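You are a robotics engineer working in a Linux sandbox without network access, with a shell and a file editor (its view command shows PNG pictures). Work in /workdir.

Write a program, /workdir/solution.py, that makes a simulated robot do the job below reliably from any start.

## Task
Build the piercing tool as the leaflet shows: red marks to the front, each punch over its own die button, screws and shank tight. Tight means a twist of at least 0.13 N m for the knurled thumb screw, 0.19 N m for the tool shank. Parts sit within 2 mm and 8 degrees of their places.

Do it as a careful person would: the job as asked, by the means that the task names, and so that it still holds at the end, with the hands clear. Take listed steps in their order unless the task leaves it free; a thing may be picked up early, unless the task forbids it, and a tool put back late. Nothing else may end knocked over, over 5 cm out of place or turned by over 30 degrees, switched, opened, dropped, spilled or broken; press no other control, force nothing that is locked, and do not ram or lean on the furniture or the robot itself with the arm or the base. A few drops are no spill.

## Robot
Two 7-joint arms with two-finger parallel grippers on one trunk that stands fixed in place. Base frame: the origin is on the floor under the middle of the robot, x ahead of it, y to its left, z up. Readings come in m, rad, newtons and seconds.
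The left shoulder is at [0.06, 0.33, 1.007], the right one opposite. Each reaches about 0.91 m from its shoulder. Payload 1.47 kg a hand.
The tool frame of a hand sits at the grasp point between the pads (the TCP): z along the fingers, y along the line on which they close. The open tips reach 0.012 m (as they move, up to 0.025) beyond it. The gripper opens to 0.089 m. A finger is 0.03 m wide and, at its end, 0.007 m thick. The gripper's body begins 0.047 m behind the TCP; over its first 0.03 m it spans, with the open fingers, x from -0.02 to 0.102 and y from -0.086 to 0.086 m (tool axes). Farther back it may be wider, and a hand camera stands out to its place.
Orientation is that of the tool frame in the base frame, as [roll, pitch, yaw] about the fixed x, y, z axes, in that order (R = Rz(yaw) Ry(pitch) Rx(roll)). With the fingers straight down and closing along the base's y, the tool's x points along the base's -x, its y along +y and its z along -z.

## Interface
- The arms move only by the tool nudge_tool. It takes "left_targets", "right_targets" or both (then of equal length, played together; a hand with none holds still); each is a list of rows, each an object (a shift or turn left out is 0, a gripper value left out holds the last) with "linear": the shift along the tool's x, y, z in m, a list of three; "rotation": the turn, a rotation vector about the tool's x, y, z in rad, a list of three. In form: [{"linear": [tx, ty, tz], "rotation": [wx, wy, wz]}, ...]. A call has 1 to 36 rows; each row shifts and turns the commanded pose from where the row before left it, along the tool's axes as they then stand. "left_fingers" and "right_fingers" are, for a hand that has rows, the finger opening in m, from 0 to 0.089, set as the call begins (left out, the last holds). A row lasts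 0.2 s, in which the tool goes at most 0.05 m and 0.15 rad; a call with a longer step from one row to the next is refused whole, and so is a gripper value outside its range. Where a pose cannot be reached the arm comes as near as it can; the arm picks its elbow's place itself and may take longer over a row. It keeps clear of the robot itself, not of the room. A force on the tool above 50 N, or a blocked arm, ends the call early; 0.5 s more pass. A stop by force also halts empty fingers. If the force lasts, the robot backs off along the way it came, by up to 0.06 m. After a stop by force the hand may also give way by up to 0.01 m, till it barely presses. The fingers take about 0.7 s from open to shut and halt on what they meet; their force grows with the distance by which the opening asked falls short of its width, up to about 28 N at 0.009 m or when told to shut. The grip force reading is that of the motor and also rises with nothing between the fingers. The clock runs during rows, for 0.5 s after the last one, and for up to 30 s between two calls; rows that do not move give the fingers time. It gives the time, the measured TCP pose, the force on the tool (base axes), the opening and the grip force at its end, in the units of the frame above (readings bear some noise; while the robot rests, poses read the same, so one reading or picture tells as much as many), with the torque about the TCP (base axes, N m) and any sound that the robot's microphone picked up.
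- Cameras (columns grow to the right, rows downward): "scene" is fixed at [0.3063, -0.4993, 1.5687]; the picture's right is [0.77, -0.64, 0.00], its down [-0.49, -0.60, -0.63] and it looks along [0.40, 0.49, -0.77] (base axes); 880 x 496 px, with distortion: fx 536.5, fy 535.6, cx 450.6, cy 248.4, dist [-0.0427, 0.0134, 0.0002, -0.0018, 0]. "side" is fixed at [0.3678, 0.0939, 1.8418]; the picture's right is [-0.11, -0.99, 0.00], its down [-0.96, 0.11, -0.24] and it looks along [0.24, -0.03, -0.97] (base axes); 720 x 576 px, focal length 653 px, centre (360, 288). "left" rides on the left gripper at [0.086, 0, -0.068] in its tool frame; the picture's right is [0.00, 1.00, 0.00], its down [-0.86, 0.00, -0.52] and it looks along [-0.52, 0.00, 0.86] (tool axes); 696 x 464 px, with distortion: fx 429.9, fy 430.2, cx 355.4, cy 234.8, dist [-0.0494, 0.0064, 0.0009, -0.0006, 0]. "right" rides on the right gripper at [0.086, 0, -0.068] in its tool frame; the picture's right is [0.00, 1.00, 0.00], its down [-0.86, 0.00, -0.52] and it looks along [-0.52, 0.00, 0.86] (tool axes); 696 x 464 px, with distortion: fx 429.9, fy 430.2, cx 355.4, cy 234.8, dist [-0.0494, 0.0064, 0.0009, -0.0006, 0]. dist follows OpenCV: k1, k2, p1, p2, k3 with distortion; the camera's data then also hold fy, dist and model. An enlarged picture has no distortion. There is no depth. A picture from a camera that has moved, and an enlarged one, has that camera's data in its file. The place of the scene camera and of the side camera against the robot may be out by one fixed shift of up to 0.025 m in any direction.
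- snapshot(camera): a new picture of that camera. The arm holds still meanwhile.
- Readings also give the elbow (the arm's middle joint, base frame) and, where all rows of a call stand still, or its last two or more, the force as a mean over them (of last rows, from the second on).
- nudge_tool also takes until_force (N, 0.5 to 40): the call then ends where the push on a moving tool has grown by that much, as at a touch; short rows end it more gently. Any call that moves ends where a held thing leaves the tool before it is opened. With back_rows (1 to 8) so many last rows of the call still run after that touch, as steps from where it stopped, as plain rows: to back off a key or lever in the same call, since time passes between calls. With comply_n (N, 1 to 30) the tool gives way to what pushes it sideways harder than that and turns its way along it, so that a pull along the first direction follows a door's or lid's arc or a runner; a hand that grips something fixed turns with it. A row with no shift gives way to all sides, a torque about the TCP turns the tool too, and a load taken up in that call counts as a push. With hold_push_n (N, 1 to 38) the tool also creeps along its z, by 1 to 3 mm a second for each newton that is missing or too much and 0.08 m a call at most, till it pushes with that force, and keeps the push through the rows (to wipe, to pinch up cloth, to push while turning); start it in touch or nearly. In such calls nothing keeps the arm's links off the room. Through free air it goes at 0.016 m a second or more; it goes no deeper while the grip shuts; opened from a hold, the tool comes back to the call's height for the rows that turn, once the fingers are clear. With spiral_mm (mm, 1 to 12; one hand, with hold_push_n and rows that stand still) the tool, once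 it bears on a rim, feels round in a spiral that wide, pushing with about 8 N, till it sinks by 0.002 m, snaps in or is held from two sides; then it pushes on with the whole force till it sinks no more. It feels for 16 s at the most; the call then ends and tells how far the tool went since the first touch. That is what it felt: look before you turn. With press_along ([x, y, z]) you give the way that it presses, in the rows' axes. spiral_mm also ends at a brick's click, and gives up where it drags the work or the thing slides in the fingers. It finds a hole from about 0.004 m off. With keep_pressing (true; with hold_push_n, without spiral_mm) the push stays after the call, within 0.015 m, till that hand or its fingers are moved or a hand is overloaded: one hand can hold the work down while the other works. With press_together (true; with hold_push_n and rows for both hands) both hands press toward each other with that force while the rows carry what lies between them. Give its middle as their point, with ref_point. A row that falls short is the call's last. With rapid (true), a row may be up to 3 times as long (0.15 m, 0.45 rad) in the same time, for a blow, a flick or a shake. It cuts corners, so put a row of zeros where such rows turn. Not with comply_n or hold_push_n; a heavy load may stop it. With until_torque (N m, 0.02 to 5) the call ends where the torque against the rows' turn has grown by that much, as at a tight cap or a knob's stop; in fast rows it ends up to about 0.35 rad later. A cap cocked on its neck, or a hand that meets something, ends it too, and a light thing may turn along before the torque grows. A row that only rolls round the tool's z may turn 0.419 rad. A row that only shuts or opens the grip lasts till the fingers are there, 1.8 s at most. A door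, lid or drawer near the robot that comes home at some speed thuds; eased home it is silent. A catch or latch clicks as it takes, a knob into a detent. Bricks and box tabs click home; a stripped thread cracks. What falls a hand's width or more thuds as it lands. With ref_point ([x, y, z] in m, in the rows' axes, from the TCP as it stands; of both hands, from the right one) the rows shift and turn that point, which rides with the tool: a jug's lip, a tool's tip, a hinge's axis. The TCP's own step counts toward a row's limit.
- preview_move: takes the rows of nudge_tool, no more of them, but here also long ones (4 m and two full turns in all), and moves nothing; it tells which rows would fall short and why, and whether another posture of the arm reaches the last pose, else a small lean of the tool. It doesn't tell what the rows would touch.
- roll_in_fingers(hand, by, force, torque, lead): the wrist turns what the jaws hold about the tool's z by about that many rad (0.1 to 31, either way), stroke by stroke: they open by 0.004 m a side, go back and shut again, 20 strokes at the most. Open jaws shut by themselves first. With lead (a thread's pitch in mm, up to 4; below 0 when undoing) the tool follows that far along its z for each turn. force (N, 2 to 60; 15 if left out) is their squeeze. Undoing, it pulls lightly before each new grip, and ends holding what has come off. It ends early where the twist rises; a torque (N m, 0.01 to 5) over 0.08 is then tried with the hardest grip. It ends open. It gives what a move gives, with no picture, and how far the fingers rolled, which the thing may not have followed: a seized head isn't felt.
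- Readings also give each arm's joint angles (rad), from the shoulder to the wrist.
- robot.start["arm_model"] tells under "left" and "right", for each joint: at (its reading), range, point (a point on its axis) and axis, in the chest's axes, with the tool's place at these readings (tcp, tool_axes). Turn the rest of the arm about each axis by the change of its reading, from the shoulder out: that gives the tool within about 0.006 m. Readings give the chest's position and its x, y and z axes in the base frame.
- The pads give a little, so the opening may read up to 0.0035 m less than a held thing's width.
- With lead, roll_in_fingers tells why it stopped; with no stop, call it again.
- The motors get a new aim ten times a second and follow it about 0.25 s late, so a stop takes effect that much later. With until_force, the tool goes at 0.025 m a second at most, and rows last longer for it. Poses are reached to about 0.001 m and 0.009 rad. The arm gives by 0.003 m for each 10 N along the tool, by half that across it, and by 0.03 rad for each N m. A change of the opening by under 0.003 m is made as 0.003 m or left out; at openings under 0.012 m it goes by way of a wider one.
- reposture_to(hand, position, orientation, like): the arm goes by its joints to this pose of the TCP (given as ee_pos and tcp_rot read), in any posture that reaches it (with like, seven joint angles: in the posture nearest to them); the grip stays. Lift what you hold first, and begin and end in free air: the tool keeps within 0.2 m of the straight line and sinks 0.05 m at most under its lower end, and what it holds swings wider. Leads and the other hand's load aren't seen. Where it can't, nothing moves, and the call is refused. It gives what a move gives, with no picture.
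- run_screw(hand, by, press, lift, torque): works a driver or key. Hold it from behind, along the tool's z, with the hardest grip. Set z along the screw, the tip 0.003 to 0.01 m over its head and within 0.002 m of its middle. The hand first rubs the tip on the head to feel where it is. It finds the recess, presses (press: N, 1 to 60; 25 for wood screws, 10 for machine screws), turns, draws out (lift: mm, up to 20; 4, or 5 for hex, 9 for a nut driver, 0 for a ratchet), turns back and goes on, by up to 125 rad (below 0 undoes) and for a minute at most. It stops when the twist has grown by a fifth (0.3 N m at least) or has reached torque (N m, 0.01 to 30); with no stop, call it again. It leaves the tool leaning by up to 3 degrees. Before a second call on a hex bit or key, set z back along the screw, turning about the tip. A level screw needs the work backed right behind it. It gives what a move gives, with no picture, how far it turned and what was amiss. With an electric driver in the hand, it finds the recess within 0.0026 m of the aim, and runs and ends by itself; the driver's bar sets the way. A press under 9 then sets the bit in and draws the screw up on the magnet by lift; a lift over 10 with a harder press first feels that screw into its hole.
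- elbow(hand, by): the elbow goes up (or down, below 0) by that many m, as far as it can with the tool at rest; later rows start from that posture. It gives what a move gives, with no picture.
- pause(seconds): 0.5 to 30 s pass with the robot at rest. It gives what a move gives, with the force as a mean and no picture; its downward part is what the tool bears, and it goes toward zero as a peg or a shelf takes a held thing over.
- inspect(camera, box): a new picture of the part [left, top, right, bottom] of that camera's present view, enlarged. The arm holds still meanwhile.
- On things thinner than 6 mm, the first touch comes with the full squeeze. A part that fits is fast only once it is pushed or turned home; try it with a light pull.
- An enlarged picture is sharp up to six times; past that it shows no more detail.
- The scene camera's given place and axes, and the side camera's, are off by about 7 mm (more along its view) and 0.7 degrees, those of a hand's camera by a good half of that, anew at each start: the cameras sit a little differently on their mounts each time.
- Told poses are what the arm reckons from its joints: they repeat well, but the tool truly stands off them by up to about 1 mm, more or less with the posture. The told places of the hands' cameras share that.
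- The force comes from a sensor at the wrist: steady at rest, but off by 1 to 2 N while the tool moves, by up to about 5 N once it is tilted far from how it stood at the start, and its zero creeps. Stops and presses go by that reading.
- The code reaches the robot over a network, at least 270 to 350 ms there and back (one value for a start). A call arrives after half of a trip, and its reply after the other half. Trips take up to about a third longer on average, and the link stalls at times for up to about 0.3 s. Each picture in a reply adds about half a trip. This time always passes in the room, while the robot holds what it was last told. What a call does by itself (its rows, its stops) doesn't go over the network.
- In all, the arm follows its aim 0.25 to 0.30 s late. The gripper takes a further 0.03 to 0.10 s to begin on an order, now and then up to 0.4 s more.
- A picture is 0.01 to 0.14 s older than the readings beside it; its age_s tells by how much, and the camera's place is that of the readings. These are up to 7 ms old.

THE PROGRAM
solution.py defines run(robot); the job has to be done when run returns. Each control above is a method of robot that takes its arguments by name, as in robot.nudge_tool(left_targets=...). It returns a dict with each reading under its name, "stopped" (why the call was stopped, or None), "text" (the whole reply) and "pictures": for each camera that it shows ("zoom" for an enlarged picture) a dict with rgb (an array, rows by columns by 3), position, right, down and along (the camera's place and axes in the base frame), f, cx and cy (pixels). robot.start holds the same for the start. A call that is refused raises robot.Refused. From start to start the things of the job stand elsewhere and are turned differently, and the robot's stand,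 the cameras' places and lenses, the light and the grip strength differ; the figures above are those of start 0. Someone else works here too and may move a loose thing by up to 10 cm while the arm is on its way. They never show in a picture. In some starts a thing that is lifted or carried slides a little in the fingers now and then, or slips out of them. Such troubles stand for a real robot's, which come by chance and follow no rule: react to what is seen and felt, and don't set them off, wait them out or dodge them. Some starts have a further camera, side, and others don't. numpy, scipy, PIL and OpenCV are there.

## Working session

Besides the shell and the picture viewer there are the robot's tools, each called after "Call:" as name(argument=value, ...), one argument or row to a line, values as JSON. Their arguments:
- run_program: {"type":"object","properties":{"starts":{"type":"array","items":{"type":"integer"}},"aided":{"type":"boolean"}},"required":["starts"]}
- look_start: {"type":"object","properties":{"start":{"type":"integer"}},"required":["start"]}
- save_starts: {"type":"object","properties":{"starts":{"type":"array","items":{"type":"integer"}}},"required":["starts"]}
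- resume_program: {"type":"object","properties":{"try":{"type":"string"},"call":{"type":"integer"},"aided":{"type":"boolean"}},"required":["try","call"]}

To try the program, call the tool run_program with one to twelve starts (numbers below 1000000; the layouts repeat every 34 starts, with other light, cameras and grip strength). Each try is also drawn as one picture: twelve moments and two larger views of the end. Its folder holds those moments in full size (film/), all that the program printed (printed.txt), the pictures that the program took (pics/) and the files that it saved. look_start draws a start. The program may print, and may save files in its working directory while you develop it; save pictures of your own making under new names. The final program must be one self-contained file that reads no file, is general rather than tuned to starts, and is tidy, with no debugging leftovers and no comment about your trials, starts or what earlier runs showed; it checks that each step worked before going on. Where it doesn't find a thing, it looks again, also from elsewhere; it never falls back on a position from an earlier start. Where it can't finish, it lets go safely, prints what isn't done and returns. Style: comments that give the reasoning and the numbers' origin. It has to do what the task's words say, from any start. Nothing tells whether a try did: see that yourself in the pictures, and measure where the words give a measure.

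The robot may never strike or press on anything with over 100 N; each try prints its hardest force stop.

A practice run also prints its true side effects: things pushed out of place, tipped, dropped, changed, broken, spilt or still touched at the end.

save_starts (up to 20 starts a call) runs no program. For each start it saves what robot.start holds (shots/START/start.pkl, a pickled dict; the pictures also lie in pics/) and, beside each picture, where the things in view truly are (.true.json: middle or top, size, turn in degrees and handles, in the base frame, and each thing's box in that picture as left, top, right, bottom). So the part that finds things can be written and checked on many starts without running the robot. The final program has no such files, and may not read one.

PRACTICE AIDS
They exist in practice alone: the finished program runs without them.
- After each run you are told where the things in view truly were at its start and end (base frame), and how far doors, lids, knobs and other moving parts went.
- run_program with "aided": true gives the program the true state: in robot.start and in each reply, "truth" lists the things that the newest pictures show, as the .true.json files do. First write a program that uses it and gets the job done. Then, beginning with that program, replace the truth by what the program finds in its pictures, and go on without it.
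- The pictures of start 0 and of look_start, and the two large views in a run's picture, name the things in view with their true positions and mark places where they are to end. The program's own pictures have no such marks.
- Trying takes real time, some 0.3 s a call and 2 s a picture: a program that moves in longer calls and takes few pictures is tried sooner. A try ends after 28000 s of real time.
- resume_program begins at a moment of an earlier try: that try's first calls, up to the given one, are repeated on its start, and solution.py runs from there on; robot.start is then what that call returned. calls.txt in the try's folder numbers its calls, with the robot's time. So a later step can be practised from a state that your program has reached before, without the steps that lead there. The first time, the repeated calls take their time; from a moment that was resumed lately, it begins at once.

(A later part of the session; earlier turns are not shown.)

```bash
cd /workdir; cat src/f_*.py src/g_*.py
```

```text
# ---------------------------------------------------------------- the scene
# Where a part is to be put: as in Part, and with no guide for a bare spot.
Place = namedtuple('Place', 'frame guide entry drop')


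class Scene:
    """What is known of the table and of the things on it."""

    def __init__(self):
        self.parts = leaflet_steps()
        fixtures = [Thing(*named) for named in (('base', BASE), ('tray', TRAY), ('rack', RACK),
                                                ('stand', STAND), ('leaflet', LEAFLET))]
        self.things = {thing.name: thing for thing in fixtures + self.parts}
        self.base = self.things['base']
        # Till the base has told the table's height, the usual one of a bench serves.
        self.table = 0.74

    def solids(self, *without):
        return [solid for thing in self.things.values() if thing not in without for solid in thing.solids]

    def screens(self, *without):
        """What blocks the view: the solids, a little lower, so that parts flush with them still show."""
        return [Solid(solid.frame, solid.half - EZ * 1.5 * MM, solid.round) for solid in self.solids(*without)]

    def relief(self, *without):
        return Relief(self.solids(*without), self.table)

    def skyline(self, *without):
        """The relief to travel over, as if the tallest loose thing could be anywhere."""
        # That is a spring on the tray; before the survey, reckon with the pillars' height.
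        known = self.things['tray'].frame is not None
        floor = TRAY_HEIGHT + 56 if known else BASE_HEIGHT + PILLAR_HEIGHT
        return Relief(self.solids(*without), self.table + floor * MM)

    def seat_of(self, part):
        """Where a part belongs, going by the thing that it is lined up with."""
        guide = self.things[part.guide]
        frame = guide.frame @ (part.seat if guide is self.base else inverse(guide.seat) @ part.seat)
        return Place(frame, guide, part.entry, part.drop)

    def tray_place(self, part):
        tray, place = self.things['tray'], TRAY_PLACES[part.name]
        return Place(tray.frame @ at_mm(*place), tray, -place[2] * MM, -place[2] * MM / 2)

    def is_seated(self, part):
        """Whether a part's frame is at its seat, or down the thread from there, as nearly as pictures can tell."""
        step = difference(self.seat_of(part).frame, part.frame)
        return (np.hypot(*step[:2]) < 2 * MM and -part.thread - 3 * MM < step[2] < 2.5 * MM
                and tilt_of(part.frame) < 4 * DEG and abs(wrap(step[5], 2 * np.pi / part.turns)) < 15 * DEG)

    def candidates(self, views, plans, shape, doubt, hidden_by=(), count=3, guesses=()):
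        """Poses of a shape that the pictures bear out, the best first, each with its likeness."""
        yaws = np.arange(-180, 0 if shape.mark is None else 180, 4) * DEG
        guesses = [*guesses] + [frame for plan in plans for frame in plan.matches(shape, yaws, count)]
        frames = [fit(views, shape, frame, SEARCH, doubt, hidden_by).frame for frame in guesses]
        return sorted(((likeness(views, shape, frame, hidden_by), frame) for frame in frames),
                      key=lambda match: -match[0])

    def find_base(self, views):
        for lift in (0, -0.03, 0.03):
            plan = Plan(views, self.table + BASE_HEIGHT * MM + lift)
            score, frame = self.candidates(views, [plan], BASE, LEVEL)[0]
            if score > 0.5:
                self.base.frame = frame
                return True
        return False

    def find_plates(self, views, plates):
        """Give each plate the place that suits it best, and no place to two of them."""
        # Their tops are about 13 mm above the table, or 27 mm on the rails.
        plans = [Plan(views, self.table + height * MM) for height in (13, 27)]
        matches = [(score, frame, plate) for plate in plates for score, frame in
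                   self.candidates(views, plans, plate.shape, (0.01,) * 3 + (0.3, 0.15, 0.1))]
        for plate in plates:
            plate.frame = None
        for score, frame, plate in sorted(matches, key=lambda match: -match[0]):
            taken = any(apart(frame, part.frame)[0] < 30 * MM for part in self.parts if part.frame is not None)
            if plate.frame is None and score > 0.35 and not taken:
                plate.frame = frame

    def find_tray(self, views):
        """Find the tray, and with it the small parts that still wait on it."""
        tray = self.things['tray']
        plan = Plan(views, self.table + TRAY_HEIGHT * MM)
        score, frame = self.candidates(views, [plan], TRAY, (0.01, 0.01, 0.001, 1e-4, 1e-4, 0.1))[0]
        if score < 0.5:
            return

        def springs_show(way):
            tops = carry(way, np.array([np.add(place, (10, 0, 54)) * MM for name, place in TRAY_PLACES.items()
                                        if 'spring' in name]))
            return sum((hues(view.colours(tops))[:, WARM] * view.sees(tops)).sum() for view in views)
        # Its outline is the same both ways round; the yellow springs tell the rear.
        tray.frame = max((frame, frame @ at_mm(yaw=np.pi)),
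                         key=springs_show if tray.frame is None else lambda way: -apart(way, tray.frame)[1])
        for part in self.parts:
            if part.on_tray:
                part.frame = self.tray_place(part).frame

    def find_fixtures(self, views):
        """Find the things that the hands only have to keep clear of."""
        plates = [solid for part in self.parts for solid in part.solids]
        plan, on_table = Plan(views, self.table + 4 * MM), (0.01, 0.01, 0.001, 1e-4, 1e-4, 0.1)
        # Plates may hide most of the rack; the packing plate waits on its front end.
        packing = self.things['packing plate'].frame
        guesses = [] if packing is None else [on_floor(packing, self.table) @ at_mm(y=128)]
        self.things['rack'].frame = self.candidates(views, [plan], RACK, on_table, plates, 8, guesses)[0][1]
        backing = self.things['backing plate'].frame
        if backing is not None:
            under = on_floor(backing, self.table)
            self.things['stand'].frame = fit(views, STAND, under, SEARCH, np.divide(on_table, 3), plates).frame
        feet = plan.matches(LEAFLET, np.arange(-130, -50, 1.5) * DEG)
        self.things['leaflet'].frame = next((foot for foot in feet if foot[0, 3] > self.base.frame[0, 3]), None)

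    def expected(self, part):
        """Poses that a part may well have: where it was, in its seat or stuck on the way in, or on the tray."""
        seat = self.seat_of(part)
        frames = [shifted(seat.frame, EZ * height) for height in np.arange(-part.thread, seat.entry, 5 * MM)]
        if not part.is_plate and self.things['tray'].frame is not None:
            frames.append(self.tray_place(part).frame)
        return frames + [part.frame] * (part.frame is not None)

    def rate(self, views, part, guesses, blurs):
        """Fit a part from each guess. Returns scores and poses, the best first.

        What floats, or is sunk in other things, scores less, unless the part is expected there.
        """
        relief, hidden, expected = self.relief(part), self.screens(part), np.array(self.expected(part))
        doubt = (0.01,) * 3 + (0.2,) * 3 if part.is_plate else (5 * MM, 5 * MM, 1.5 * MM, 0.05, 0.05, 0.2)
        rated = []
        for guess in guesses:
            frame = fit(views, part.shape, guess, blurs, spread_about(guess, part.shape.middle, doubt), hidden).frame
            amiss = abs(relief.rise(frame, part.shape.skin, 0))
            if tilt_of(frame) < 15 * DEG and np.linalg.norm(expected[:, :3, 3] - frame[:3, 3], axis=1).min() < 4 * MM:
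                amiss = 0
            rated.append((likeness(views, part.shape, frame, hidden) - np.clip(50 * amiss - 0.15, 0, 0.35), frame))
        return sorted(rated, key=lambda match: -match[0])

    def suspects(self, view, part):
        """Where one wide picture suggests that a moved or fallen part may be, the likeliest first."""
        guesses = self.expected(part)
        if part.is_plate:
            # On the table, on rails, on the base or across the pins.
            for height in (13, 27, 40, 60):
                guesses += Plan([view], self.table + height * MM).matches(part.shape, np.arange(0, 360, 4) * DEG)
        else:
            relief, hidden = self.relief(part), self.solids(part)
            for tilt in (90, 0 if part.stands else 180):
                posture = part.posture(tilt)
                height = carry(posture, part.shape.middle)[2] * (1 if tilt == 90 else 2)
                plan = Plan([view], height, relief, hidden)
                guesses += plan.matches(part.shape, np.arange(0, 360, 7.5 if tilt else 90) * DEG, 30, posture)
        return self.rate([view], part, guesses, SEARCH)


# ---------------------------------------------------------------- planning
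# On each side, the fingers come down past a part with this much room, and let go by that much.
ROOM, RELEASE = 4 * MM, 2.5 * MM
# The cost of a hand that clears its surroundings sideways by no more than so many mm.
TIGHTNESS = {7: 0, 4: 0.5, 2: 2, 1: 6}
# A part is set down on the way if that saves more than this.
DETOUR = 6
# How far a part may slide down in the fingers and still be held.
SLIDE = 20 * MM
# The turn that finishes a threaded part; no stroke is shorter.
LAST_STROKE = 45 * DEG
# For pushing: the shut hand, its fingertips, and the axes that it may have.
SHUT_HAND = hand_points(0)
FINGERTIPS = np.vstack([solid.surface(3 * MM) for solid in finger_solids(0)[:6]])
POKING = leaning(AZIMUTHS[::3, None], np.array([-35, -20, 0, 20, 35, 45, 53]) * DEG).reshape(-1, 3, 3)

# tool: the hand's pose in the part's frame. drop: how far above the place the hand has to stop.
Carry = namedtuple('Carry', 'cost arm tool width place drop')
# way: the hand's shifts, step by step. end: where that should leave the part.
Push = namedtuple('Push', 'cost arm tool way end')
Stroke = namedtuple('Stroke', 'cost arm tool width angle')


def cheapest(plans):
    return min((plan for plan in plans if np.isfinite(plan.cost)), key=lambda plan: plan.cost, default=None)


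def strain(arm, tools, rise=0.1):
    """The cost of tool poses for an arm's last joint, for its reach there and that much higher, and for the fence."""
    spare = np.minimum(arm.spare_reach(tools), arm.spare_reach(shifted(tools, EZ * rise)))
    twist, room = np.abs(arm.twist(tools)), arm.fence_room(tools)
    cost = (np.maximum(35 * MM - np.array([spare, room]), 0) ** 2).sum(0) / (14 * MM) ** 2 + (twist / (100 * DEG)) ** 4
    return np.where((spare > 4 * MM) & (room > 0) & (twist < 158 * DEG) & (tools[..., 2, 2] < -0.4), cost, np.inf)


def crowding(relief, tools, points, allowed=0.0):
    """The cost of tool poses for want of room, and how far they must stay above their places."""
    costs, rises = np.full(len(tools), np.inf), np.zeros(len(tools))
    left = np.arange(len(tools))
    for clearance, tightness in TIGHTNESS.items():
        rise = np.maximum(relief.rise(tools[left], points, clearance) + 0.9 * MM, 0)
        cost = np.where(rise <= allowed, tightness + rise / (6 * MM), np.inf)
        better = cost < costs[left]
        costs[left[better]], rises[left[better]] = cost[better], rise[better]
        left = left[costs[left] > tightness]
    return costs, rises


class Planner:
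    """Ways to move one part, with all else as it stands.

    Costs come as arrays by arm, azimuth and grip. held: the grip that a hand has on it now.
    """

    def __init__(self, arms, scene, part, held=None):
        self.arms, self.scene, self.part, self.relief = arms, scene, part, scene.relief(part)
        self.held, self.upright = held, tilt_of(part.frame) < 30 * DEG
        tools, widths, costs = zip(*part.grips + part.side_grips * (not self.upright) + [held] * bool(held))
        self.tools = pose(axes=turn(np.outer(AZIMUTHS, EZ)))[:, None] @ np.array(tools)
        self.widths, self.costs = np.array(widths), np.transpose(costs)
        # Turning a part that fits several ways round is stepping through the azimuths. A profile
        # is kept the way round that it came, as long as that is known.
        price = 4 if 1 < part.turns < ROUND and not (part.is_plate or part.fallen) else 0.2
        self.steps = {step: price * (step > 0) for step in range(0, ROUND, ROUND // part.turns)}

    def holding(self, frame, room=ROOM, drop=0.0, rise=None, every=1):
        """For the part at that pose: the costs of every so many grips, and how far it must stay above."""
        tools, suited = frame @ self.tools, np.isfinite(self.costs) & (np.arange(len(self.widths)) % every == 0)
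        costs, rises = np.full((2,) + suited.shape, np.inf), np.zeros(suited.shape)
        # Unless told otherwise, it has to be lifted over the pillars.
        rise = rise or self.scene.base.frame[2, 3] + (PILLAR_HEIGHT + 12) * MM + SLIDE - frame[2, 3]
        costs[:, suited] = [strain(arm, tools[suited], rise) for arm in self.arms]
        for width in np.unique(self.widths[np.isfinite(costs).any((0, 1))]):
            chosen = np.isfinite(costs).any(0) & (self.widths == width)
            crowded, rises[chosen] = crowding(self.relief, tools[chosen], hand_points(width, width + 2 * room), drop)
            costs[:, chosen] += crowded
        return costs, rises

    def any_turn(self, putting):
        return np.min([np.roll(putting, -step, 1) + price for step, price in self.steps.items()], 0)

    def carry(self, taking, place, putting, rises):
        """The best single grip, given the costs at both ends."""
        plans = []
        for step, price in self.steps.items():
            total = self.costs + taking + np.roll(putting, -step, 1) + price
            arm, row, column = np.unravel_index(total.argmin(), total.shape)
            turned = place._replace(frame=place.frame @ at_mm(yaw=AZIMUTHS[step]))
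            plans.append(Carry(total.min(), self.arms[arm], self.tools[row, column], self.widths[column],
                               turned, rises[(row + step) % ROUND, column]))
        return min(plans, key=lambda plan: plan.cost)

    def next_move(self, regrip=False):
        """The plan for the part's next move. regrip: the grip that it is held by will not do for the seat."""
        seat = self.scene.seat_of(self.part)
        seating, rises = self.holding(seat.frame, RELEASE, seat.drop)
        if self.held:
            taking = np.full(seating.shape, np.inf)
            taking[[bool(arm.load) for arm in self.arms], 0, -1] = 0
            seating[..., -1] += np.inf if regrip else 0
        else:
            taking = self.holding(self.part.frame)[0]
        plans = [self.carry(taking, seat, seating, rises)]
        # No detour can do better than the cheapest grips at both ends.
        if plans[0].cost < min((self.costs + seating).min() + taking.min(), seating.min() + 3) + DETOUR:
            return plans[0]
        if np.isfinite(taking).any():
            stops = [(place, *self.holding(place.frame, ROOM, place.drop)) for place in self.resting_places()]
            # What is still to come after each stop, by way of one more stop at the most.
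            onward = self.any_turn(seating)
            for _ in range(2):
                rest = [DETOUR + np.where(rises > 0, np.inf, self.costs + costs + onward).min()
                        for _, costs, rises in stops]
                onward = np.min([onward] + [self.any_turn(stop[1]) + cost for stop, cost in zip(stops, rest)], 0)
            plans += [self.carry(taking, place, costs + min(cost, 100 if self.held else np.inf), rises)
                      for (place, costs, rises), cost in zip(stops, rest)]
        # A plate is pushed first if that makes it so much easier to take.
        at_once = 2 * (self.costs + taking).min() if cheapest(plans) else np.inf
        if self.part.is_plate and not self.held and at_once > 2.5 * DETOUR:
            plans = [push for push in self.first_pushes() if push.cost < at_once] or plans
        if cheapest(plans) is None:
            raise Trouble('no hand can get at it')
        return cheapest(plans)

    def resting_places(self):
        """Places to leave the part for a new grip: upright, or on its side if it has fallen."""
        part = self.part
        if part.stands:
            # A squat part stays upright after a short drop.
            drop = 7 * MM if part.shape.middle[2] < 7 * MM and not self.upright else 0
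            yield from self.free_spots(pose(), np.arange(0, 360 / part.turns, 15 if part.is_plate else 30), drop)
        else:
            yield self.scene.tray_place(part)
        if not self.upright and not part.is_plate:
            roll = np.arctan2(part.frame[2, 1], -part.frame[2, 0]) / DEG * (abs(part.frame[2, 2]) < 0.7)
            yield from self.free_spots(part.posture(90, roll), range(0, 360, 30), 4 * MM)

    def free_spots(self, posture, yaws, drop):
        """Free, level places near the robot, on the table or for a plate on rails: a few for each yaw."""
        scene, part = self.scene, self.part
        supports = [scene.things['rack'], scene.things['stand']] * part.is_plate
        support = Relief([solid for thing in supports for solid in thing.solids], scene.table)
        others = scene.relief(part, *supports)
        points = np.unique(carry(posture, part.shape.skin) * [1, 1, 0], axis=0)
        # The table's front edge is 0.225 m before the base's middle. A part that can roll is left well inside.
        front, left = scene.base.frame[:2, 3] + [-0.215 if part.is_plate else -0.16, FENCE - 30 * MM]
        spots = np.array(list(product(np.arange(front, front + 0.2, 0.01), np.arange(left - 0.9, left, 0.01), [0])))
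        for yaw in np.multiply(yaws, DEG):
            places = pose(spots, turn(yaw * EZ))
            corners = spots[:, None] + carry(at_mm(yaw=yaw) @ posture, part.shape.hull)
            places = places[(corners[..., 0].min(1) > front) & (corners[..., 1].max(1) < left)]
            places = places[others.rise(places, points, 12 if part.is_plate else 35) < scene.table + MM]
            # It lies firmly if each of its outer quarters is borne at the same height.
            places[:, 2, 3] = support.rise(places, points, 4)
            for signs in product((-1, 1), repeat=2):
                quarter = (points[:, :2] * signs > 0.3 * points[:, :2].max(0)).all(1)
                places = places[support.rise(places, points[quarter], 0) > -MM] if part.is_plate else places
            # The nearest ones for the left arm, for both, and for the right.
            for y in (0.35, 0.2, 0.05, -0.25):
                if len(places):
                    place = places[np.linalg.norm(places[:, :2, 3] - [0.2, y], axis=1).argmin()]
                    places = places[np.linalg.norm(places[:, :3, 3] - place[:3, 3], axis=1) > 0.05]
                    yield Place(place @ posture, None, 0.0, drop)

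    def pokes(self, frame, point, ahead):
        """The few best ways to stand the shut fingertips just outside a plate's side, at that point of its top edge."""
        tips = FINGERTIPS @ np.swapaxes(POKING, 1, 2)
        tools = []
        for height in (self.scene.table + 3 * MM, point[2] - 4.5 * MM):
            rise = height - tips[..., 2].min(1)
            lead = np.where(tips[..., 2] + rise[:, None] < point[2] + 2 * MM, tips @ ahead, -np.inf).argmax(1)
            place = point - 5 * MM * ahead - tips[np.arange(len(tips)), lead]
            tools.append(pose(np.c_[place[:, :2], rise], POKING))
        tools = np.concatenate(tools)
        # A low, upright finger pushes best.
        costs = (np.array([strain(arm, tools) for arm in self.arms]) + 3 + 2 * tools[:, 2, 2]
                 + 2 * (np.arange(len(tools)) >= len(POKING)) + (tools[:, 2, 0] < 0))
        chosen = np.isfinite(costs).any(0)
        around = Relief([solid.moved(frame) for solid in self.part.shape.solids], 0.0)
        costs[:, chosen] += np.maximum(*[crowding(relief, tools[chosen], SHUT_HAND)[0] for relief in (self.relief, around)])
        best = np.column_stack(np.unravel_index(costs.argsort(None)[:4], costs.shape))
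        return [(costs[arm, tool], self.arms[arm], tools[tool]) for arm, tool in best if np.isfinite(costs[arm, tool])]

    def pushes(self, frame):
        """Ways to slide a plate from that pose, with the shut fingertips against one of its sides.

        Friction under it resists turning as if it acted at about 0.7 of the way to the
        corners. So a push at a point of the plate moves it along an arc.
        """
        body, table = self.part.shape.solids[0], self.scene.table
        points, floor = body.surface(6 * MM), on_floor(frame, table)
        sunk = max(self.relief.rise(frame, points, 0), 0)
        limits = self.scene.base.frame[:2, 3] + [-0.17, FENCE - 60 * MM]
        for heading, share in product(np.arange(4) * 90 * DEG, (-0.75, -0.4, 0, 0.4, 0.75)):
            ahead, aside = turn(heading * EZ)[:, :2].T
            contact = (share * aside - ahead + 2 * EZ) * body.half
            pokes = self.pokes(frame, carry(frame, contact), floor[:3, :3] @ ahead)
            for force in [ahead + slant * aside for slant in (-0.25, 0, 0.25) if pokes]:
                spin = np.cross(contact, force)[2] / (0.7 * np.hypot(*body.half[:2])) ** 2
                scale = 10 * MM / np.linalg.norm(force + spin * np.cross(EZ, contact))
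                step, frames = floor @ pose(scale * force, turn(scale * spin * EZ)) @ inverse(floor), [frame]
                while len(frames) < 14 and abs(len(frames) * scale * spin) < 70 * DEG:
                    moved = step @ frames[-1]
                    # A leaning plate rides up on what it leans on; any higher step stops it.
                    rise = self.relief.rise(moved, points, 1) - sunk
                    if rise > 4.5 * MM or moved[0, 3] < limits[0] or moved[1, 3] > max(limits[1], frame[1, 3]):
                        break
                    frames.append(shifted(moved, EZ * max(rise, 0)))
                way = np.array([carry(moved, contact) - carry(frame, contact) for moved in frames]) * [1, 1, 0]
                way[1:] += 5 * MM * floor[:3, :3] @ ahead
                costs = []
                for cost, arm, tool in pokes:
                    hands = pose(tool[:3, 3] + way, tool[:3, :3])
                    costs.append(cost + np.maximum.accumulate(
                        strain(arm, hands) + crowding(self.relief, hands, SHUT_HAND)[0]))
                for count in range(2, len(frames), 2):
                    cost, (_, arm, tool) = min(zip(np.array(costs)[:, count], pokes), key=lambda pair: pair[0])
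                    # Pushed off what it leans on, it falls flat.
                    flat = on_floor(frames[count], table)
                    end = flat if self.relief.rise(flat, points, 0) < MM else frames[count]
                    if np.isfinite(cost):
                        yield Push(DETOUR + cost / 2 + 0.2 * count, arm, inverse(frame) @ tool, way[:count + 1], end)

    def first_pushes(self):
        """Pushes that leave the plate where it can be taken, at once or after two more at the most."""
        grips = self.tools[np.isfinite(self.costs)][::5]

        def promise(chain):
            tools = chain[2] @ grips
            return chain[0] - 100 * max(np.minimum(arm.spare_reach(tools), arm.fence_room(tools)).max()
                                        for arm in self.arms)
        # A chain is its cost, its first push and the pose that it ends at; of those that end alike, one is kept.
        chains, seen = [(0, None, self.part.frame)], set()
        for _ in range(3):
            longer = sorted(((cost + push.cost, first or push, push.end) for cost, first, frame in chains
                             for push in self.pushes(frame)), key=lambda chain: -chain[0])
            cells = {tuple(np.rint([*chain[2][:2, 3] / (15 * MM), yaw_of(chain[2]) / (10 * DEG)])): chain
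                     for chain in longer}
            chains = [chain for cell, chain in cells.items() if cell not in seen]
            seen.update(cells)
            plans = [first._replace(cost=DETOUR + cost + 2 * (self.costs + self.holding(frame, every=5)[0]).min())
                     for cost, first, frame in chains]
            if cheapest(plans):
                break
            chains = sorted(chains, key=promise)[:20]
        return plans

    def touch(self):
        """The arm, and its pose in the part's frame, that stand the shut fingertips' edge on the part's top."""
        axes = leaning(AZIMUTHS[3:16, None], np.arange(20, 55, 5) * DEG)
        tools = pose(2 * self.part.shape.middle * EZ - axes @ [-15.5 * MM, 0, tip_reach(0) + 0.5 * MM], axes)
        poses = shifted(self.part.frame @ tools, EZ * 3 * MM).reshape(-1, 4, 4)
        # A hand that is there already is preferred. It needs room to turn a step either way.
        costs = [strain(arm, poses) + 3 * arm.parked + np.linalg.norm((poses - arm.aim)[:, :3, :3], axis=(1, 2))
                 for arm in self.arms] + crowding(self.relief, poses, SHUT_HAND)[0]
        costs = ndimage.maximum_filter1d(costs.reshape((2,) + axes.shape[:2]), 3, axis=1)
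        arm, row, column = np.unravel_index(costs.argmin(), costs.shape)
        if np.isinf(costs.min()):
            raise Trouble('no hand has room to press it')
        return self.arms[arm], tools[row, column]

    def stroke(self, seat):
        """The best way to turn a threaded part clockwise, right down to its seat."""
        steps = np.arange(ROUND // 2 + 1)
        costs = 0.5 * self.costs + self.holding(seat, rise=35 * MM)[0]
        # A stroke is as good as the worst of its poses, and short ones cost time.
        total = np.maximum.accumulate([np.roll(costs, step, 1) for step in steps])[1:]
        total += 12 / AZIMUTHS[steps[1:], None, None, None]
        total[AZIMUTHS[steps[1:]] < LAST_STROKE] = np.inf
        step, arm, row, column = np.unravel_index(total.argmin(), total.shape)
        if np.isinf(total.min()):
            raise Trouble('no hand has room to turn it')
        return Stroke(total.min(), self.arms[arm], self.tools[row, column], self.widths[column], AZIMUTHS[step + 1])
```

```bash
cd /workdir; cat src/h_*.py
```

```text
# ---------------------------------------------------------------- the job
# Spots on the table (m, ahead and left of the base) from whose pictures each arm maps its side.
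MAP_SPOTS = {'left': [(-0.07, 0.35), (0.11, 0.35), (0.13, 0.07), (-0.08, 0.07)],
             'right': [(-0.07, -0.27), (0.11, -0.23), (0, -0.05)]}


def centred(in_hand, shape):
    """A part's pose in the hand once the pads have closed: between them, and upright to their line."""
    up, middle = in_hand[:3, 2], carry(in_hand, shape.middle)
    in_hand = turned_about(in_hand, middle, np.cross(up, unit(up * [1, 0, 1])))
    return shifted(in_hand, -EY * in_hand[1, 3])


class Job:
    def __init__(self, robot):
        self.robot, self.scene = robot, Scene()
        self.arms = self.right, self.left = Arm(robot, 'right'), Arm(robot, 'left')
        # arm: the one at work. held: the part that it holds, and in_hand: that part's pose in its tool frame.
        self.arm, self.held, self.in_hand = self.right, None, None
        # How much has gone wrong with the present part.
        self.troubles = 0

    # ---- getting about

    def hand_and_load(self, *gaps, slide=0.0):
        points = [hand_points(*gaps)]
        if self.held:
            points += [carry(self.in_hand, self.held.shape.skin - EZ * share * slide) for share in (0, 1)]
        return np.vstack(points)

    def travel(self, arm, goal, fingers=None):
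        """Take a hand, and what it holds, over everything to a safe height above goal."""
        other = self.right if arm is self.left else self.left
        parking = goal is arm.park
        if not other.parked and not parking:
            self.travel(other, other.park)
        # There is room under a load for it to slide down in the fingers.
        points = self.hand_and_load(arm.gap, fingers or arm.gap, slide=SLIDE)
        skyline, self.arm = self.scene.skyline(self.held), arm
        rise = max(0, skyline.rise(goal, points, 12) + 12 * MM)
        goal = shifted(goal, EZ * rise)
        arm.tidy()
        path = arm.route(goal, skyline, points, rise)
        if path is None:
            # Sort the arm's posture out where there is room to swing, and set out from there.
            note('no route', arm.joints, fs(goal))
            roomy = pose([0.55, 0.22 * arm.side, 1.02], arm.aim[:3, :3])
            if not arm.parked:
                arm.follow(arm.route(roomy, skyline, points) or arm.path_over(roomy, skyline, points))
            arm.straighten()
            path = arm.route(goal, skyline, points, rise)
            if path is None:
                raise Trouble(f'the {arm.name} hand has no way to get there')
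        arm.parked = False
        # A small error in the aim's turn grows with the way, so a second move may be needed.
        if not arm.follow(path, fingers=fingers) and apart(arm.tool, goal)[0] > (20 if parking else 2) * MM:
            arm.move(goal)
        if arm.stopped or apart(arm.tool, goal)[0] > (20 if parking else 4) * MM:
            raise Trouble(f'the {arm.name} hand did not get where it should ({arm.stopped})')
        arm.parked = parking

    def withdraw(self, arm, clear_of):
        """Draw an empty hand up along its pads, that far, and on till it is above everything."""
        up = EZ - arm.tool[2, 1] * arm.tool[:3, 1]
        clear = shifted(arm.aim, up * clear_of)
        high = shifted(clear, EZ * max(0, self.scene.skyline().rise(clear, hand_points(OPEN), 12) + 5 * MM))
        arm.follow(arm.path(arm.aim, clear, 0.5) + arm.path(clear, high) + [high])

    def view_from(self, arm, target, distance, swing=0, lean=31):
        """Point an empty hand's camera at target, or as near to it as the fence and the reach allow."""
        target = np.minimum(target, [np.inf, arm.fence - BULGE - 5 * MM, np.inf])
        for lean in range(lean, 80, 3):
            goal = arm.viewpoint(target, distance, swing * DEG, lean * DEG)
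            if arm.spare_reach(goal) > 20 * MM:
                break
        self.travel(arm, goal, OPEN)

    # ---- taking stock

    def overlook(self, arm, spot):
        target = np.r_[spot, self.scene.table]
        self.view_from(arm, target, 0.38, -arm.bearing(target) / DEG, 38 if spot[0] > 0.75 else 31)
        return arm.look()

    def survey(self):
        """Map the table with both hand cameras, and find out on the way just how these are mounted."""
        scene, views, bases = self.scene, [], []
        for arm in self.arms:
            arm.straighten()
        # The base comes first, for it tells where the table lies.
        if not any(scene.find_base([self.overlook(self.right, (0.7, y))]) for y in (0.03, 0.17, -0.11, 0.1, -0.25)):
            raise Trouble('the base was not found')
        for arm in self.arms:
            arm.fence = scene.base.frame[1, 3] + FENCE
            wide, close = [self.overlook(arm, scene.base.frame[:2, 3] + spot) for spot in MAP_SPOTS[arm.name]], []
            for x, y, swing, lean in ((60, 0, 35, 31), (0, 25, 0, 55), (-60, 0, -30, 31), (0, -35, 0, 12)):
                target = carry(scene.base.frame, np.array([x * arm.side, y, 0]) * MM)
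                self.view_from(arm, target, 0.27, swing * arm.side, lean)
                close.append(arm.look())
            arm.trim(wide + close)
            scene.base.frame = calibrate(close + wide[-1:], scene.base.frame)
            views += wide
            bases.append(scene.base.frame)
        for arm, base in zip(self.arms, bases):
            arm.offsets['base'] = inverse(scene.base.frame) @ base
        scene.table = scene.base.frame[2, 3] - BASE_HEIGHT * MM
        scene.find_plates(views, [part for part in scene.parts if part.is_plate])
        scene.find_tray(views)
        scene.find_fixtures(views)

    def find(self, part):
        """Look for a part: first where it was last known to be, then farther and farther from there."""
        scene = self.scene
        last = (scene.base if part.frame is None else part).middle[:2]
        spots = scene.base.frame[:2, 3] + (MAP_SPOTS['left'] + MAP_SPOTS['right'] + [(-0.12, 0.42), (-0.12, -0.42)])
        for spot in [last] + sorted(spots, key=lambda spot: np.linalg.norm(spot - last)):
            arm = min(self.arms, key=lambda arm: np.linalg.norm(spot - arm.shoulder[:2]) - 0.04 * (arm is self.arm))
            self.view_from(arm, np.r_[spot, scene.table], 0.33)
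            view = arm.look()
            note('wide', spot, view=view)
            if part.on_tray:
                scene.find_tray([view])
            suspects, closer = scene.suspects(view, part), []
            while suspects and suspects[0][0] > 0.3 and len(closer) < 6:
                here = carry(suspects[0][1], part.shape.middle)
                near = [np.linalg.norm(carry(frame, part.shape.middle) - here) < 15 * MM for _, frame in suspects]
                zoom = arm.look(carry(suspects[0][1], part.shape.hull), 20 * MM)
                closer.append(scene.rate([zoom], part, [match[1] for match in compress(suspects, near)], SEARCH[2:])[0])
                note('suspect', round(suspects[0][0], 2), round(closer[-1][0], 2), fs(closer[-1][1]), view=zoom, shape=part.shape, frame=closer[-1][1], hidden=scene.screens(part))
                suspects = list(compress(suspects, np.logical_not(near)))
            for score, frame in sorted(closer, key=lambda match: -match[0])[:2]:
                if score > 0.45 and self.make_sure(part, frame):
                    return
        part.frame = None
        raise Trouble('it was not found')

    def make_sure(self, part, frame):
        """Look at a suspect closely from three places, and tell which way up and round it lies."""
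        scene, middle, views = self.scene, carry(frame, part.shape.middle), []
        arm = min(self.arms, key=lambda arm: np.linalg.norm(middle - arm.shoulder) - 0.04 * (arm is self.arm))
        for aside, lean in ((-0.07, 31), (0.07, 31), (0, 55)):
            self.view_from(arm, middle + aside * EY, 0.25 if part.is_plate else 0.2, 0, lean)
            views.append(arm.look(carry(frame, part.shape.hull), 15 * MM))
        guesses = [frame]
        if not part.is_plate:
            guesses = [turned_about(frame, middle, flip * frame[:3, 0]) @ at_mm(yaw=roll * DEG)
                       for flip in (0, np.pi) for roll in np.arange(0, 360 / part.turns, 15)]
        score, frame = scene.rate(views, part, guesses, SEARCH[2:] + (0.2,))[0]
        for view in views: note('sure', round(score, 2), fs(frame), view=view, shape=part.shape, frame=frame, hidden=scene.screens(part))
        if score < 0.45:
            return False
        if not part.is_plate:
            # Its height is better known from what it rests on.
            rise = scene.relief(part).rise(frame, part.shape.skin, 0)
            frame = shifted(frame, EZ * rise * (abs(rise) < 2.5 * MM))
        part.fallen |= tilt_of(frame) > 30 * DEG
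        if part.on_tray and part.frame is not None and apart(frame, part.frame)[0] > 4 * MM:
            part.on_tray = False
        part.frame = frame
        return True

    # ---- taking a part

    def rise_over(self, part, tool, gap):
        """How far a hand must rise from that pose to be well clear of the part."""
        top = carry(part.frame, part.shape.hull)[:, 2].max()
        return max(top - carry(tool, hand_points(gap))[:, 2].min(), 0) + 12 * MM

    def sight(self, part, arm, slack):
        """Measure a part that should be where it was last seen, to within slack."""
        hidden = self.scene.screens(part)
        view = arm.look(carry(part.frame, part.shape.hull), 12 * MM)
        doubt = (3 * MM,) * 3 + (2 * DEG,) * 3 if part.is_plate else (
            3 * MM, 3 * MM, 0.7 * MM, 0.3 * DEG, 0.3 * DEG, 2 * DEG)
        doubt = spread_about(part.frame, part.shape.middle, doubt)
        frame = fit([view], part.shape, part.frame, SEARCH[2:] + (0.2,), doubt, hidden).frame
        score = likeness([view], part.shape, frame, hidden, 0.1)
        note('seen', ds(part.frame, frame), round(score, 2), view=view, shape=part.shape, frame=frame, hidden=hidden)
        # A part in plain view scores 0.7 to 0.9. After a search it is known to be there, however it is lit.
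        if score < (0.25 if self.troubles else 0.45) or apart(part.frame, frame)[0] > slack:
            raise Trouble('it is not where it was')
        part.frame = frame

    def reach_for(self, part, arm, tool, gap):
        """Bring the open hand to that pose in the part's frame, with two looks on the way down."""
        self.travel(arm, part.frame @ tool, OPEN)
        self.sight(part, arm, 8 * MM)
        # The pads keep their distance from a tilted part if they come down in their own plane.
        goal = part.frame @ tool
        up = EZ - goal[2, 1] * goal[:3, 1]
        rise = up / up[2] * self.rise_over(part, goal, gap)
        arm.set_fingers(gap)
        arm.move(shifted(goal, rise), 0.6)
        self.sight(part, arm, 5 * MM)
        goal = part.frame @ tool
        near = shifted(goal, 0.8 * rise)
        if arm.follow([near] + arm.path(near, goal) + [goal], until_force=8) and apart(arm.tool, goal)[0] > 3 * MM:
            raise Trouble('something is in the way of the fingers')
        note('down', ds(goal, arm.tool), arm.force, arm.stopped and arm.stopped[:20])

    def take(self, part, plan):
        arm = plan.arm
        self.reach_for(part, arm, plan.tool, plan.width + 2 * ROOM)
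        in_hand = centred(inverse(arm.tool) @ part.frame, part.shape)
        arm.set_fingers(0)
        note('shut', arm.force, arm.gap)
        if abs(arm.gap - plan.width) > 2.5 * MM:
            raise Trouble('the fingers did not close on it as they should')
        arm.load, self.held, self.in_hand, part.on_tray = arm.gap, part, in_hand, False
        if arm.lift(25 * MM, until_force=25):
            raise Trouble('it is caught on something')

    def let_go(self, arm, frame):
        """Open the fingers a little, leaving the part at frame, and draw the hand up."""
        part, width = self.held, arm.load
        arm.load, self.held, part.frame = None, None, frame
        # Openings under 12 mm would go by way of a wider one.
        arm.set_fingers(max(width + 2 * RELEASE, 13 * MM))
        self.withdraw(arm, self.rise_over(part, arm.tool, width))

    def measure_held(self, arm, view):
        """Find the held part in a picture. It may have slid down between the pads, or swung about them."""
        part, hidden = self.held, self.scene.screens(self.held)
        was = view.tool @ self.in_hand
        pinch = carry(view.tool, EZ * (tip_reach(arm.gap) - 4 * MM))
        doubt = spread_in(self.in_hand, (1 * MM, 0.5 * MM, 1 * MM, 0.3 * DEG, 2 * DEG, 0.5 * DEG))

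        def merit(found):
            """A change has to show plainly, all the more if it is not straight down."""
            shift = carry(found.frame, part.shape.middle) - carry(was, part.shape.middle)
            changed_ = np.linalg.norm(shift) > 1.7 * MM or apart(was, found.frame)[1] > 3 * DEG
            return found.support - 0.07 * changed_ - min(40 * np.hypot(*shift[:2]), 0.1)
        starts = [(slide, 0, SEARCH[4:]) for slide in np.arange(0, SLIDE + 3 * MM, 3 * MM)]
        starts += product((0, 6 * MM, 12 * MM), np.array([0, -7, 7, -15, 15]) * DEG, [SEARCH[1:]])
        found = max((fit([view], part.shape, shifted(turned_about(was, pinch, swing * view.tool[:3, 1]), -EZ * slide),
                         blurs + (0.2,), doubt, hidden) for slide, swing, blurs in starts), key=merit)
        note('held', ds(was, found.frame), round(found.support, 2), view=view, shape=part.shape, frame=found.frame, hidden=hidden)
        if found.support < 0.3:
            raise Trouble('it cannot be made out between the fingers')
        part.frame, self.in_hand = found.frame, inverse(view.tool) @ found.frame

    # ---- moving it to a better place

    def set_down(self, part, plan):
        arm, place = plan.arm, plan.place.frame
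        self.travel(arm, place @ inverse(self.in_hand))
        with suppress(Trouble):
            self.measure_held(arm, arm.look(carry(arm.tool @ self.in_hand, part.shape.hull), 25 * MM))
        goal = place @ inverse(self.in_hand)
        arm.move(shifted(goal, EZ * 30 * MM), 0.6)
        end = plan.drop if plan.drop > 0.5 * MM else -5 * MM
        heights = [*np.arange(26, 8, -4) * MM, *np.arange(8 * MM, end, -MM), end, end]
        arm.follow([shifted(goal, EZ * height) for height in heights], until_force=10)
        rest = arm.tool @ self.in_hand
        note('set down', ds(place, rest), arm.force, arm.stopped and arm.stopped[:20])
        self.let_go(arm, shifted(rest, EZ * (place[2, 3] - rest[2, 3])))
        if rest[2, 3] > place[2, 3] + plan.drop + 4 * MM:
            raise Trouble('it came to rest on something')

    def push(self, part, plan):
        arm = plan.arm
        self.reach_for(part, arm, plan.tool, 0)
        path = [shifted(arm.aim, shift) for shift in plan.way[1:]]
        arm.follow(path + path[-1:], until_force=25)
        note('pushed', arm.force, arm.stopped)
        part.frame = plan.end
        # Back off before rising, so that the tips do not lift its edge.
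        arm.move(shifted(arm.aim, 3 * MM * unit(plan.way[-2] - plan.way[-1])), until_force=10)
        self.withdraw(arm, 30 * MM)
        self.find(part)

    # ---- putting it in

    def line_up(self, part, plan):
        """Measure the held part and its guide in one picture; returns where its place then is."""
        arm, (goal, guide, entry, _) = plan.arm, plan.place
        mouth = carry(shifted(goal, EZ * entry), part.shape.hull * [1, 1, 0])
        view = arm.look(np.vstack([carry(arm.tool @ self.in_hand, part.shape.hull), mouth]),
                        (50 if part.is_plate else 22) * MM)
        self.measure_held(arm, view)
        if np.any(apart(self.in_hand, inverse(plan.tool)) > (4 * MM, 5 * DEG)):
            raise Trouble('it has moved in the fingers')
        # What this picture does not tell is left as the arm has seen it before.
        doubt = (1 * MM, 1 * MM, 0.5 * MM, 1e-4, 1e-4, 0.3 * DEG)
        found = fit([view], guide.shape, guide.frame @ arm.offsets.setdefault(guide.name, pose()),
                    SEARCH[3:] + (0.2,), doubt, self.scene.solids(guide))
        if found.support > 0.4:
            arm.offsets[guide.name] = inverse(guide.frame) @ found.frame
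        note('guide', ds(guide.frame, found.frame), round(found.support, 2), view=view, shape=guide.shape, frame=found.frame, hidden=self.scene.solids(guide))
        return guide.frame @ arm.offsets[guide.name] @ inverse(guide.frame) @ goal

    def insert(self, part, plan):
        arm, entry, relief = plan.arm, plan.place.entry, self.scene.relief(part)

        def height():
            return (arm.tool @ self.in_hand)[2, 3] - goal[2, 3]

        def hover(offset=pose()):
            tool = shifted(goal @ offset, EZ * (entry + 3 * MM)) @ inverse(self.in_hand)
            arm.settle(tool, carry(self.in_hand, part.leading), 0.3 * MM,
                       lambda aside: relief.rise(aside, self.hand_and_load(arm.gap), 2) < 0)
        self.travel(arm, shifted(plan.place.frame, EZ * entry) @ inverse(self.in_hand))
        goal = self.line_up(part, plan)
        arm.move(shifted(goal, EZ * (entry + 10 * MM)) @ inverse(self.in_hand), 0.6)
        # The chamfers catch within about 1 mm. If two measured tries fail, try in a ring round
        # the spot; a profile that has fallen is tried a little turned, too.
        offsets = [at_mm(yaw=yaw * DEG) for yaw in (6, -6, 12, -12, 18, -18) if part.fallen and part.turns < ROUND]
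        offsets += [pose(turn(bearing * DEG * EZ) @ EX * 1.4 * MM) for bearing in range(0, 360, 60)]
        for offset in [None, None] + offsets:
            if offset is None:
                hover()
                goal = self.line_up(part, plan)
                miss = carry(arm.tool @ self.in_hand, part.leading) - carry(goal, part.leading)
                note('miss', ds(goal, arm.tool @ self.in_hand))
                if np.hypot(*miss[:, :2].T).max() > 0.45 * MM:
                    hover()
            else:
                hover(offset)
            # Slowly where it may meet something: at the mouth and at the bottom.
            end, heights = plan.drop if plan.drop > 0.5 * MM else -2 * MM, [height()]
            while heights[-1] > end:
                slow = heights[-1] > entry - 3 * MM or heights[-1] < end + 6 * MM
                heights.append(max(end, heights[-1] - (1.3 if slow else 4) * MM))
            arm.follow([shifted(arm.aim, EZ * (h - heights[0])) for h in heights[1:] + [end]], until_force=12)
            note('went to', ds(goal, arm.tool @ self.in_hand), arm.force, arm.stopped and arm.stopped[:20])
            if height() < max(plan.drop + 2 * MM, entry - 8 * MM):
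                break
            arm.lift(entry + 3 * MM - height())
        else:
            raise Trouble('it does not go in')
        self.let_go(arm, plan.place.frame)

    def locate(self, part, arm, heights=(0,)):
        """Where a picture shows a part that should be at its frame, or at one of these heights above it."""
        hidden = self.scene.screens(part)
        view = arm.look(carry(part.frame, part.shape.hull), 15 * MM + max(heights) / 3)
        doubt = (0.7 * MM, 0.7 * MM, 2 * MM, 0.3 * DEG, 0.3 * DEG, DEG)
        fits = [fit([view], part.shape, shifted(part.frame, EZ * height), SEARCH[3:] + (0.2,), doubt, hidden)
                for height in heights]
        # A picture from above tells heights poorly, so another than the expected one has to show plainly.
        frame = turned_to_lines(view, part.shape, max(fits, key=lambda found: found.support + 0.1 * (found is fits[0])).frame)
        score = likeness([view], part.shape, frame, hidden, 0.1)
        note('placed', ds(part.frame, frame), round(score, 2), [round(f.support, 2) for f in fits[:5]], view=view, shape=part.shape, frame=frame, hidden=hidden)
        if score < 0.4 or np.hypot(*(frame - part.frame)[:2, 3]) > 2.5 * MM:
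            raise Trouble('it is not seen in its seat')
        return frame

    def check_seated(self, part, arm):
        if self.locate(part, arm, np.arange(0, part.entry, 4 * MM))[2, 3] > part.frame[2, 3] + 2.5 * MM:
            raise Trouble('it has not gone right down')

    def square_up(self, part):
        """Feel that a button is right down, and turn it back under the fingertips if it spun as it dropped.

        Its flat leaves it about 10 degrees of play each way, which is more than the job allows.
        """
        arm, tool = Planner(self.arms, self.scene, part).touch()
        down = False
        for _ in range(7):
            self.travel(arm, part.frame @ tool, 25 * MM)
            seen = self.locate(part, arm)
            error = wrap(yaw_of(seen) - yaw_of(part.frame))
            if down and abs(error) < 3.5 * DEG:
                return
            middle = pose([*seen[:2, 3], part.frame[2, 3]], part.frame[:3, :3])
            arm.move(middle @ at_mm(z=14) @ tool, fingers=0)
            # The last 4 mm press with about 4 N. The button follows two thirds of the turn.
            arm.follow([middle @ at_mm(z=z) @ tool for z in (10, 6, 3, 0, -2, -4, -4)]
                       + [middle @ at_mm(z=-4, yaw=-share * error) @ tool for share in (0.4, 0.8, 1.2, 1.5, 1.5)])
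            down = abs((arm.tool @ inverse(tool) - middle)[2, 3]) < 2 * MM
            note('pressed', error / DEG, ds(middle, arm.tool @ inverse(tool)), arm.force)
            arm.lift(20 * MM)
        raise Trouble('it does not sit square in its seat')

    def tighten(self, part):
        """Run a threaded part down in strokes, till the wrist feels more than the twist asked for."""
        seat = shifted(self.scene.seat_of(part).frame, -EZ * part.thread)
        stroke = Planner(self.arms, self.scene, part).stroke(seat)
        arm, gap, firm = stroke.arm, stroke.width + 2 * ROOM, 0
        note('strokes', stroke.cost, arm.name, stroke.angle / DEG, np.arcsin(stroke.tool[2, 0]) / DEG, stroke.tool[:3, 3] * 1e3)
        part.frame = pose(part.frame[:3, 3], seat[:3, :3])
        self.reach_for(part, arm, stroke.tool, gap)

        def swing(start, end, pace=1.0):
            """Poses between two angles, clockwise from the start of a stroke."""
            angles = start + (end - start) * np.r_[eased(abs(end - start) / 0.145 / pace), 1]
            return [pose(part.frame[:3, 3], turn(-angle * EZ) @ seat[:3, :3]) @ stroke.tool for angle in angles]
        # The threads are about five turns long.
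        for count in range(int(8 * 2 * np.pi / stroke.angle)):
            arm.set_fingers(0)
            if abs(arm.gap - stroke.width) > 2.5 * MM:
                raise Trouble('the fingers did not close on it as they should')
            if firm == 2:
                # A stop by torque swings the hand back, so the last stroke has none, and lets go while it turns.
                arm.follow(swing(0, 0.85 * LAST_STROKE, 0.6))
                note('last stroke', arm.force, arm.torque)
                arm.follow(swing(0.85 * LAST_STROKE, LAST_STROKE, 0.3), fingers=gap)
                return self.withdraw(arm, self.rise_over(part, arm.tool, gap))
            stop = arm.follow(swing(0, stroke.angle), until_torque=1.08 * part.twist)
            angle = np.pi / 2 - wrap(yaw_of(arm.tool @ inverse(seat @ stroke.tool)) + np.pi / 2)
            # The pull that ends on letting go shows where the axis truly is: the arm gives 0.15 mm for each newton.
            pull = arm.force
            arm.set_fingers(gap)
            note('stroke %d turned %.0f' % (count, angle / DEG), pull - arm.force, part.frame[:3, 3] * 1e3, stop and stop[:50])
            part.frame = shifted(part.frame, (pull - arm.force) * [0.07 * MM, 0.07 * MM, 0])
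            arm.follow(swing(angle, 0))
            if stop or count % 3 == 2:
                with suppress(Trouble):
                    part.frame[2, 3] = max(self.locate(part, arm)[2, 3], seat[2, 3])
                arm.follow(swing(0, 0))
            # It is tight if it is right down and two strokes in a row have met the twist.
            firm = firm + 1 if 'torque' in (stop or '') and part.frame[2, 3] < seat[2, 3] + 2.5 * MM else 0
        raise Trouble('it does not get tight')

    # ---- the whole

    def plan(self, part, regrip=False):
        held = self.held and Grip(inverse(self.in_hand), self.arm.load, np.zeros(ROUND))
        return Planner(self.arms, self.scene, part, held).next_move(regrip)

    def advance(self, part):
        """Make the next move with a part."""
        if not part.seated:
            # A grip that has failed twice is changed.
            plan = self.plan(part, regrip=self.troubles % 3 == 2)
            note(part.name, desc(plan, part))
            if isinstance(plan, Push):
                return self.push(part, plan)
            if not self.held:
                self.take(part, plan)
            if plan.place.guide is None:
                return self.set_down(part, plan)
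            self.insert(part, plan)
            if plan.place.guide.name != part.guide:
                return
            if not part.shape.lines:
                self.check_seated(part, plan.arm)
            part.seated = True
        if part.shape.lines:
            self.square_up(part)
        if part.twist:
            self.tighten(part)
        part.done = True

    def take_stock(self, part):
        """After trouble: see whether the part is still in the hand, and else where it is."""
        arm = self.arm
        if self.held:
            part.frame, arm.load = arm.tool @ self.in_hand, None
            arm.set_fingers(0)
            if arm.gap > 5 * MM:
                arm.load = arm.gap
                return
            self.held = None
        if not arm.parked:
            arm.set_fingers(max(arm.gap + 2 * RELEASE, 13 * MM))
            self.withdraw(arm, 30 * MM)
        self.find(part)
        part.seated = self.scene.is_seated(part)
        if part.seated:
            seat = self.scene.seat_of(part).frame
            part.frame = shifted(seat, EZ * np.clip(part.frame[2, 3] - seat[2, 3], -part.thread, 0))

    def fit_part(self, part):
        self.troubles, unsure = 0, part.frame is None
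        for _ in range(16):
            try:
                if unsure:
                    self.take_stock(part)
                unsure = False
                self.advance(part)
            except (Trouble, self.robot.Refused) as trouble:
                print(f'{part.name}: {trouble}')
                note('TROUBLE', part.name, trouble)
                self.troubles, unsure = self.troubles + 1, True
            if part.done or self.troubles > 7:
                break
        return part.done

    def stand_clear(self):
        """Put down what is still held and take the hands away."""
        if self.held:
            with suppress(Trouble, self.robot.Refused):
                plan = self.plan(self.held, regrip=True)
                (self.insert if plan.place.guide else self.set_down)(self.held, plan)
        with suppress(Trouble, self.robot.Refused):
            self.travel(self.arm, self.arm.park)


def run(robot):
    job = Job(robot)
    try:
        job.survey()
        # Each step rests on those before it, so the first that fails ends the work.
        all(job.fit_part(part) for part in job.scene.parts)
    except (Trouble, robot.Refused) as trouble:
        print(f'Stopped: {trouble}')
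    job.stand_clear()
    undone = [part.name for part in job.scene.parts if not part.done]
    print('Not done: ' + ', '.join(undone) if undone else 'The piercing tool is built.')
```

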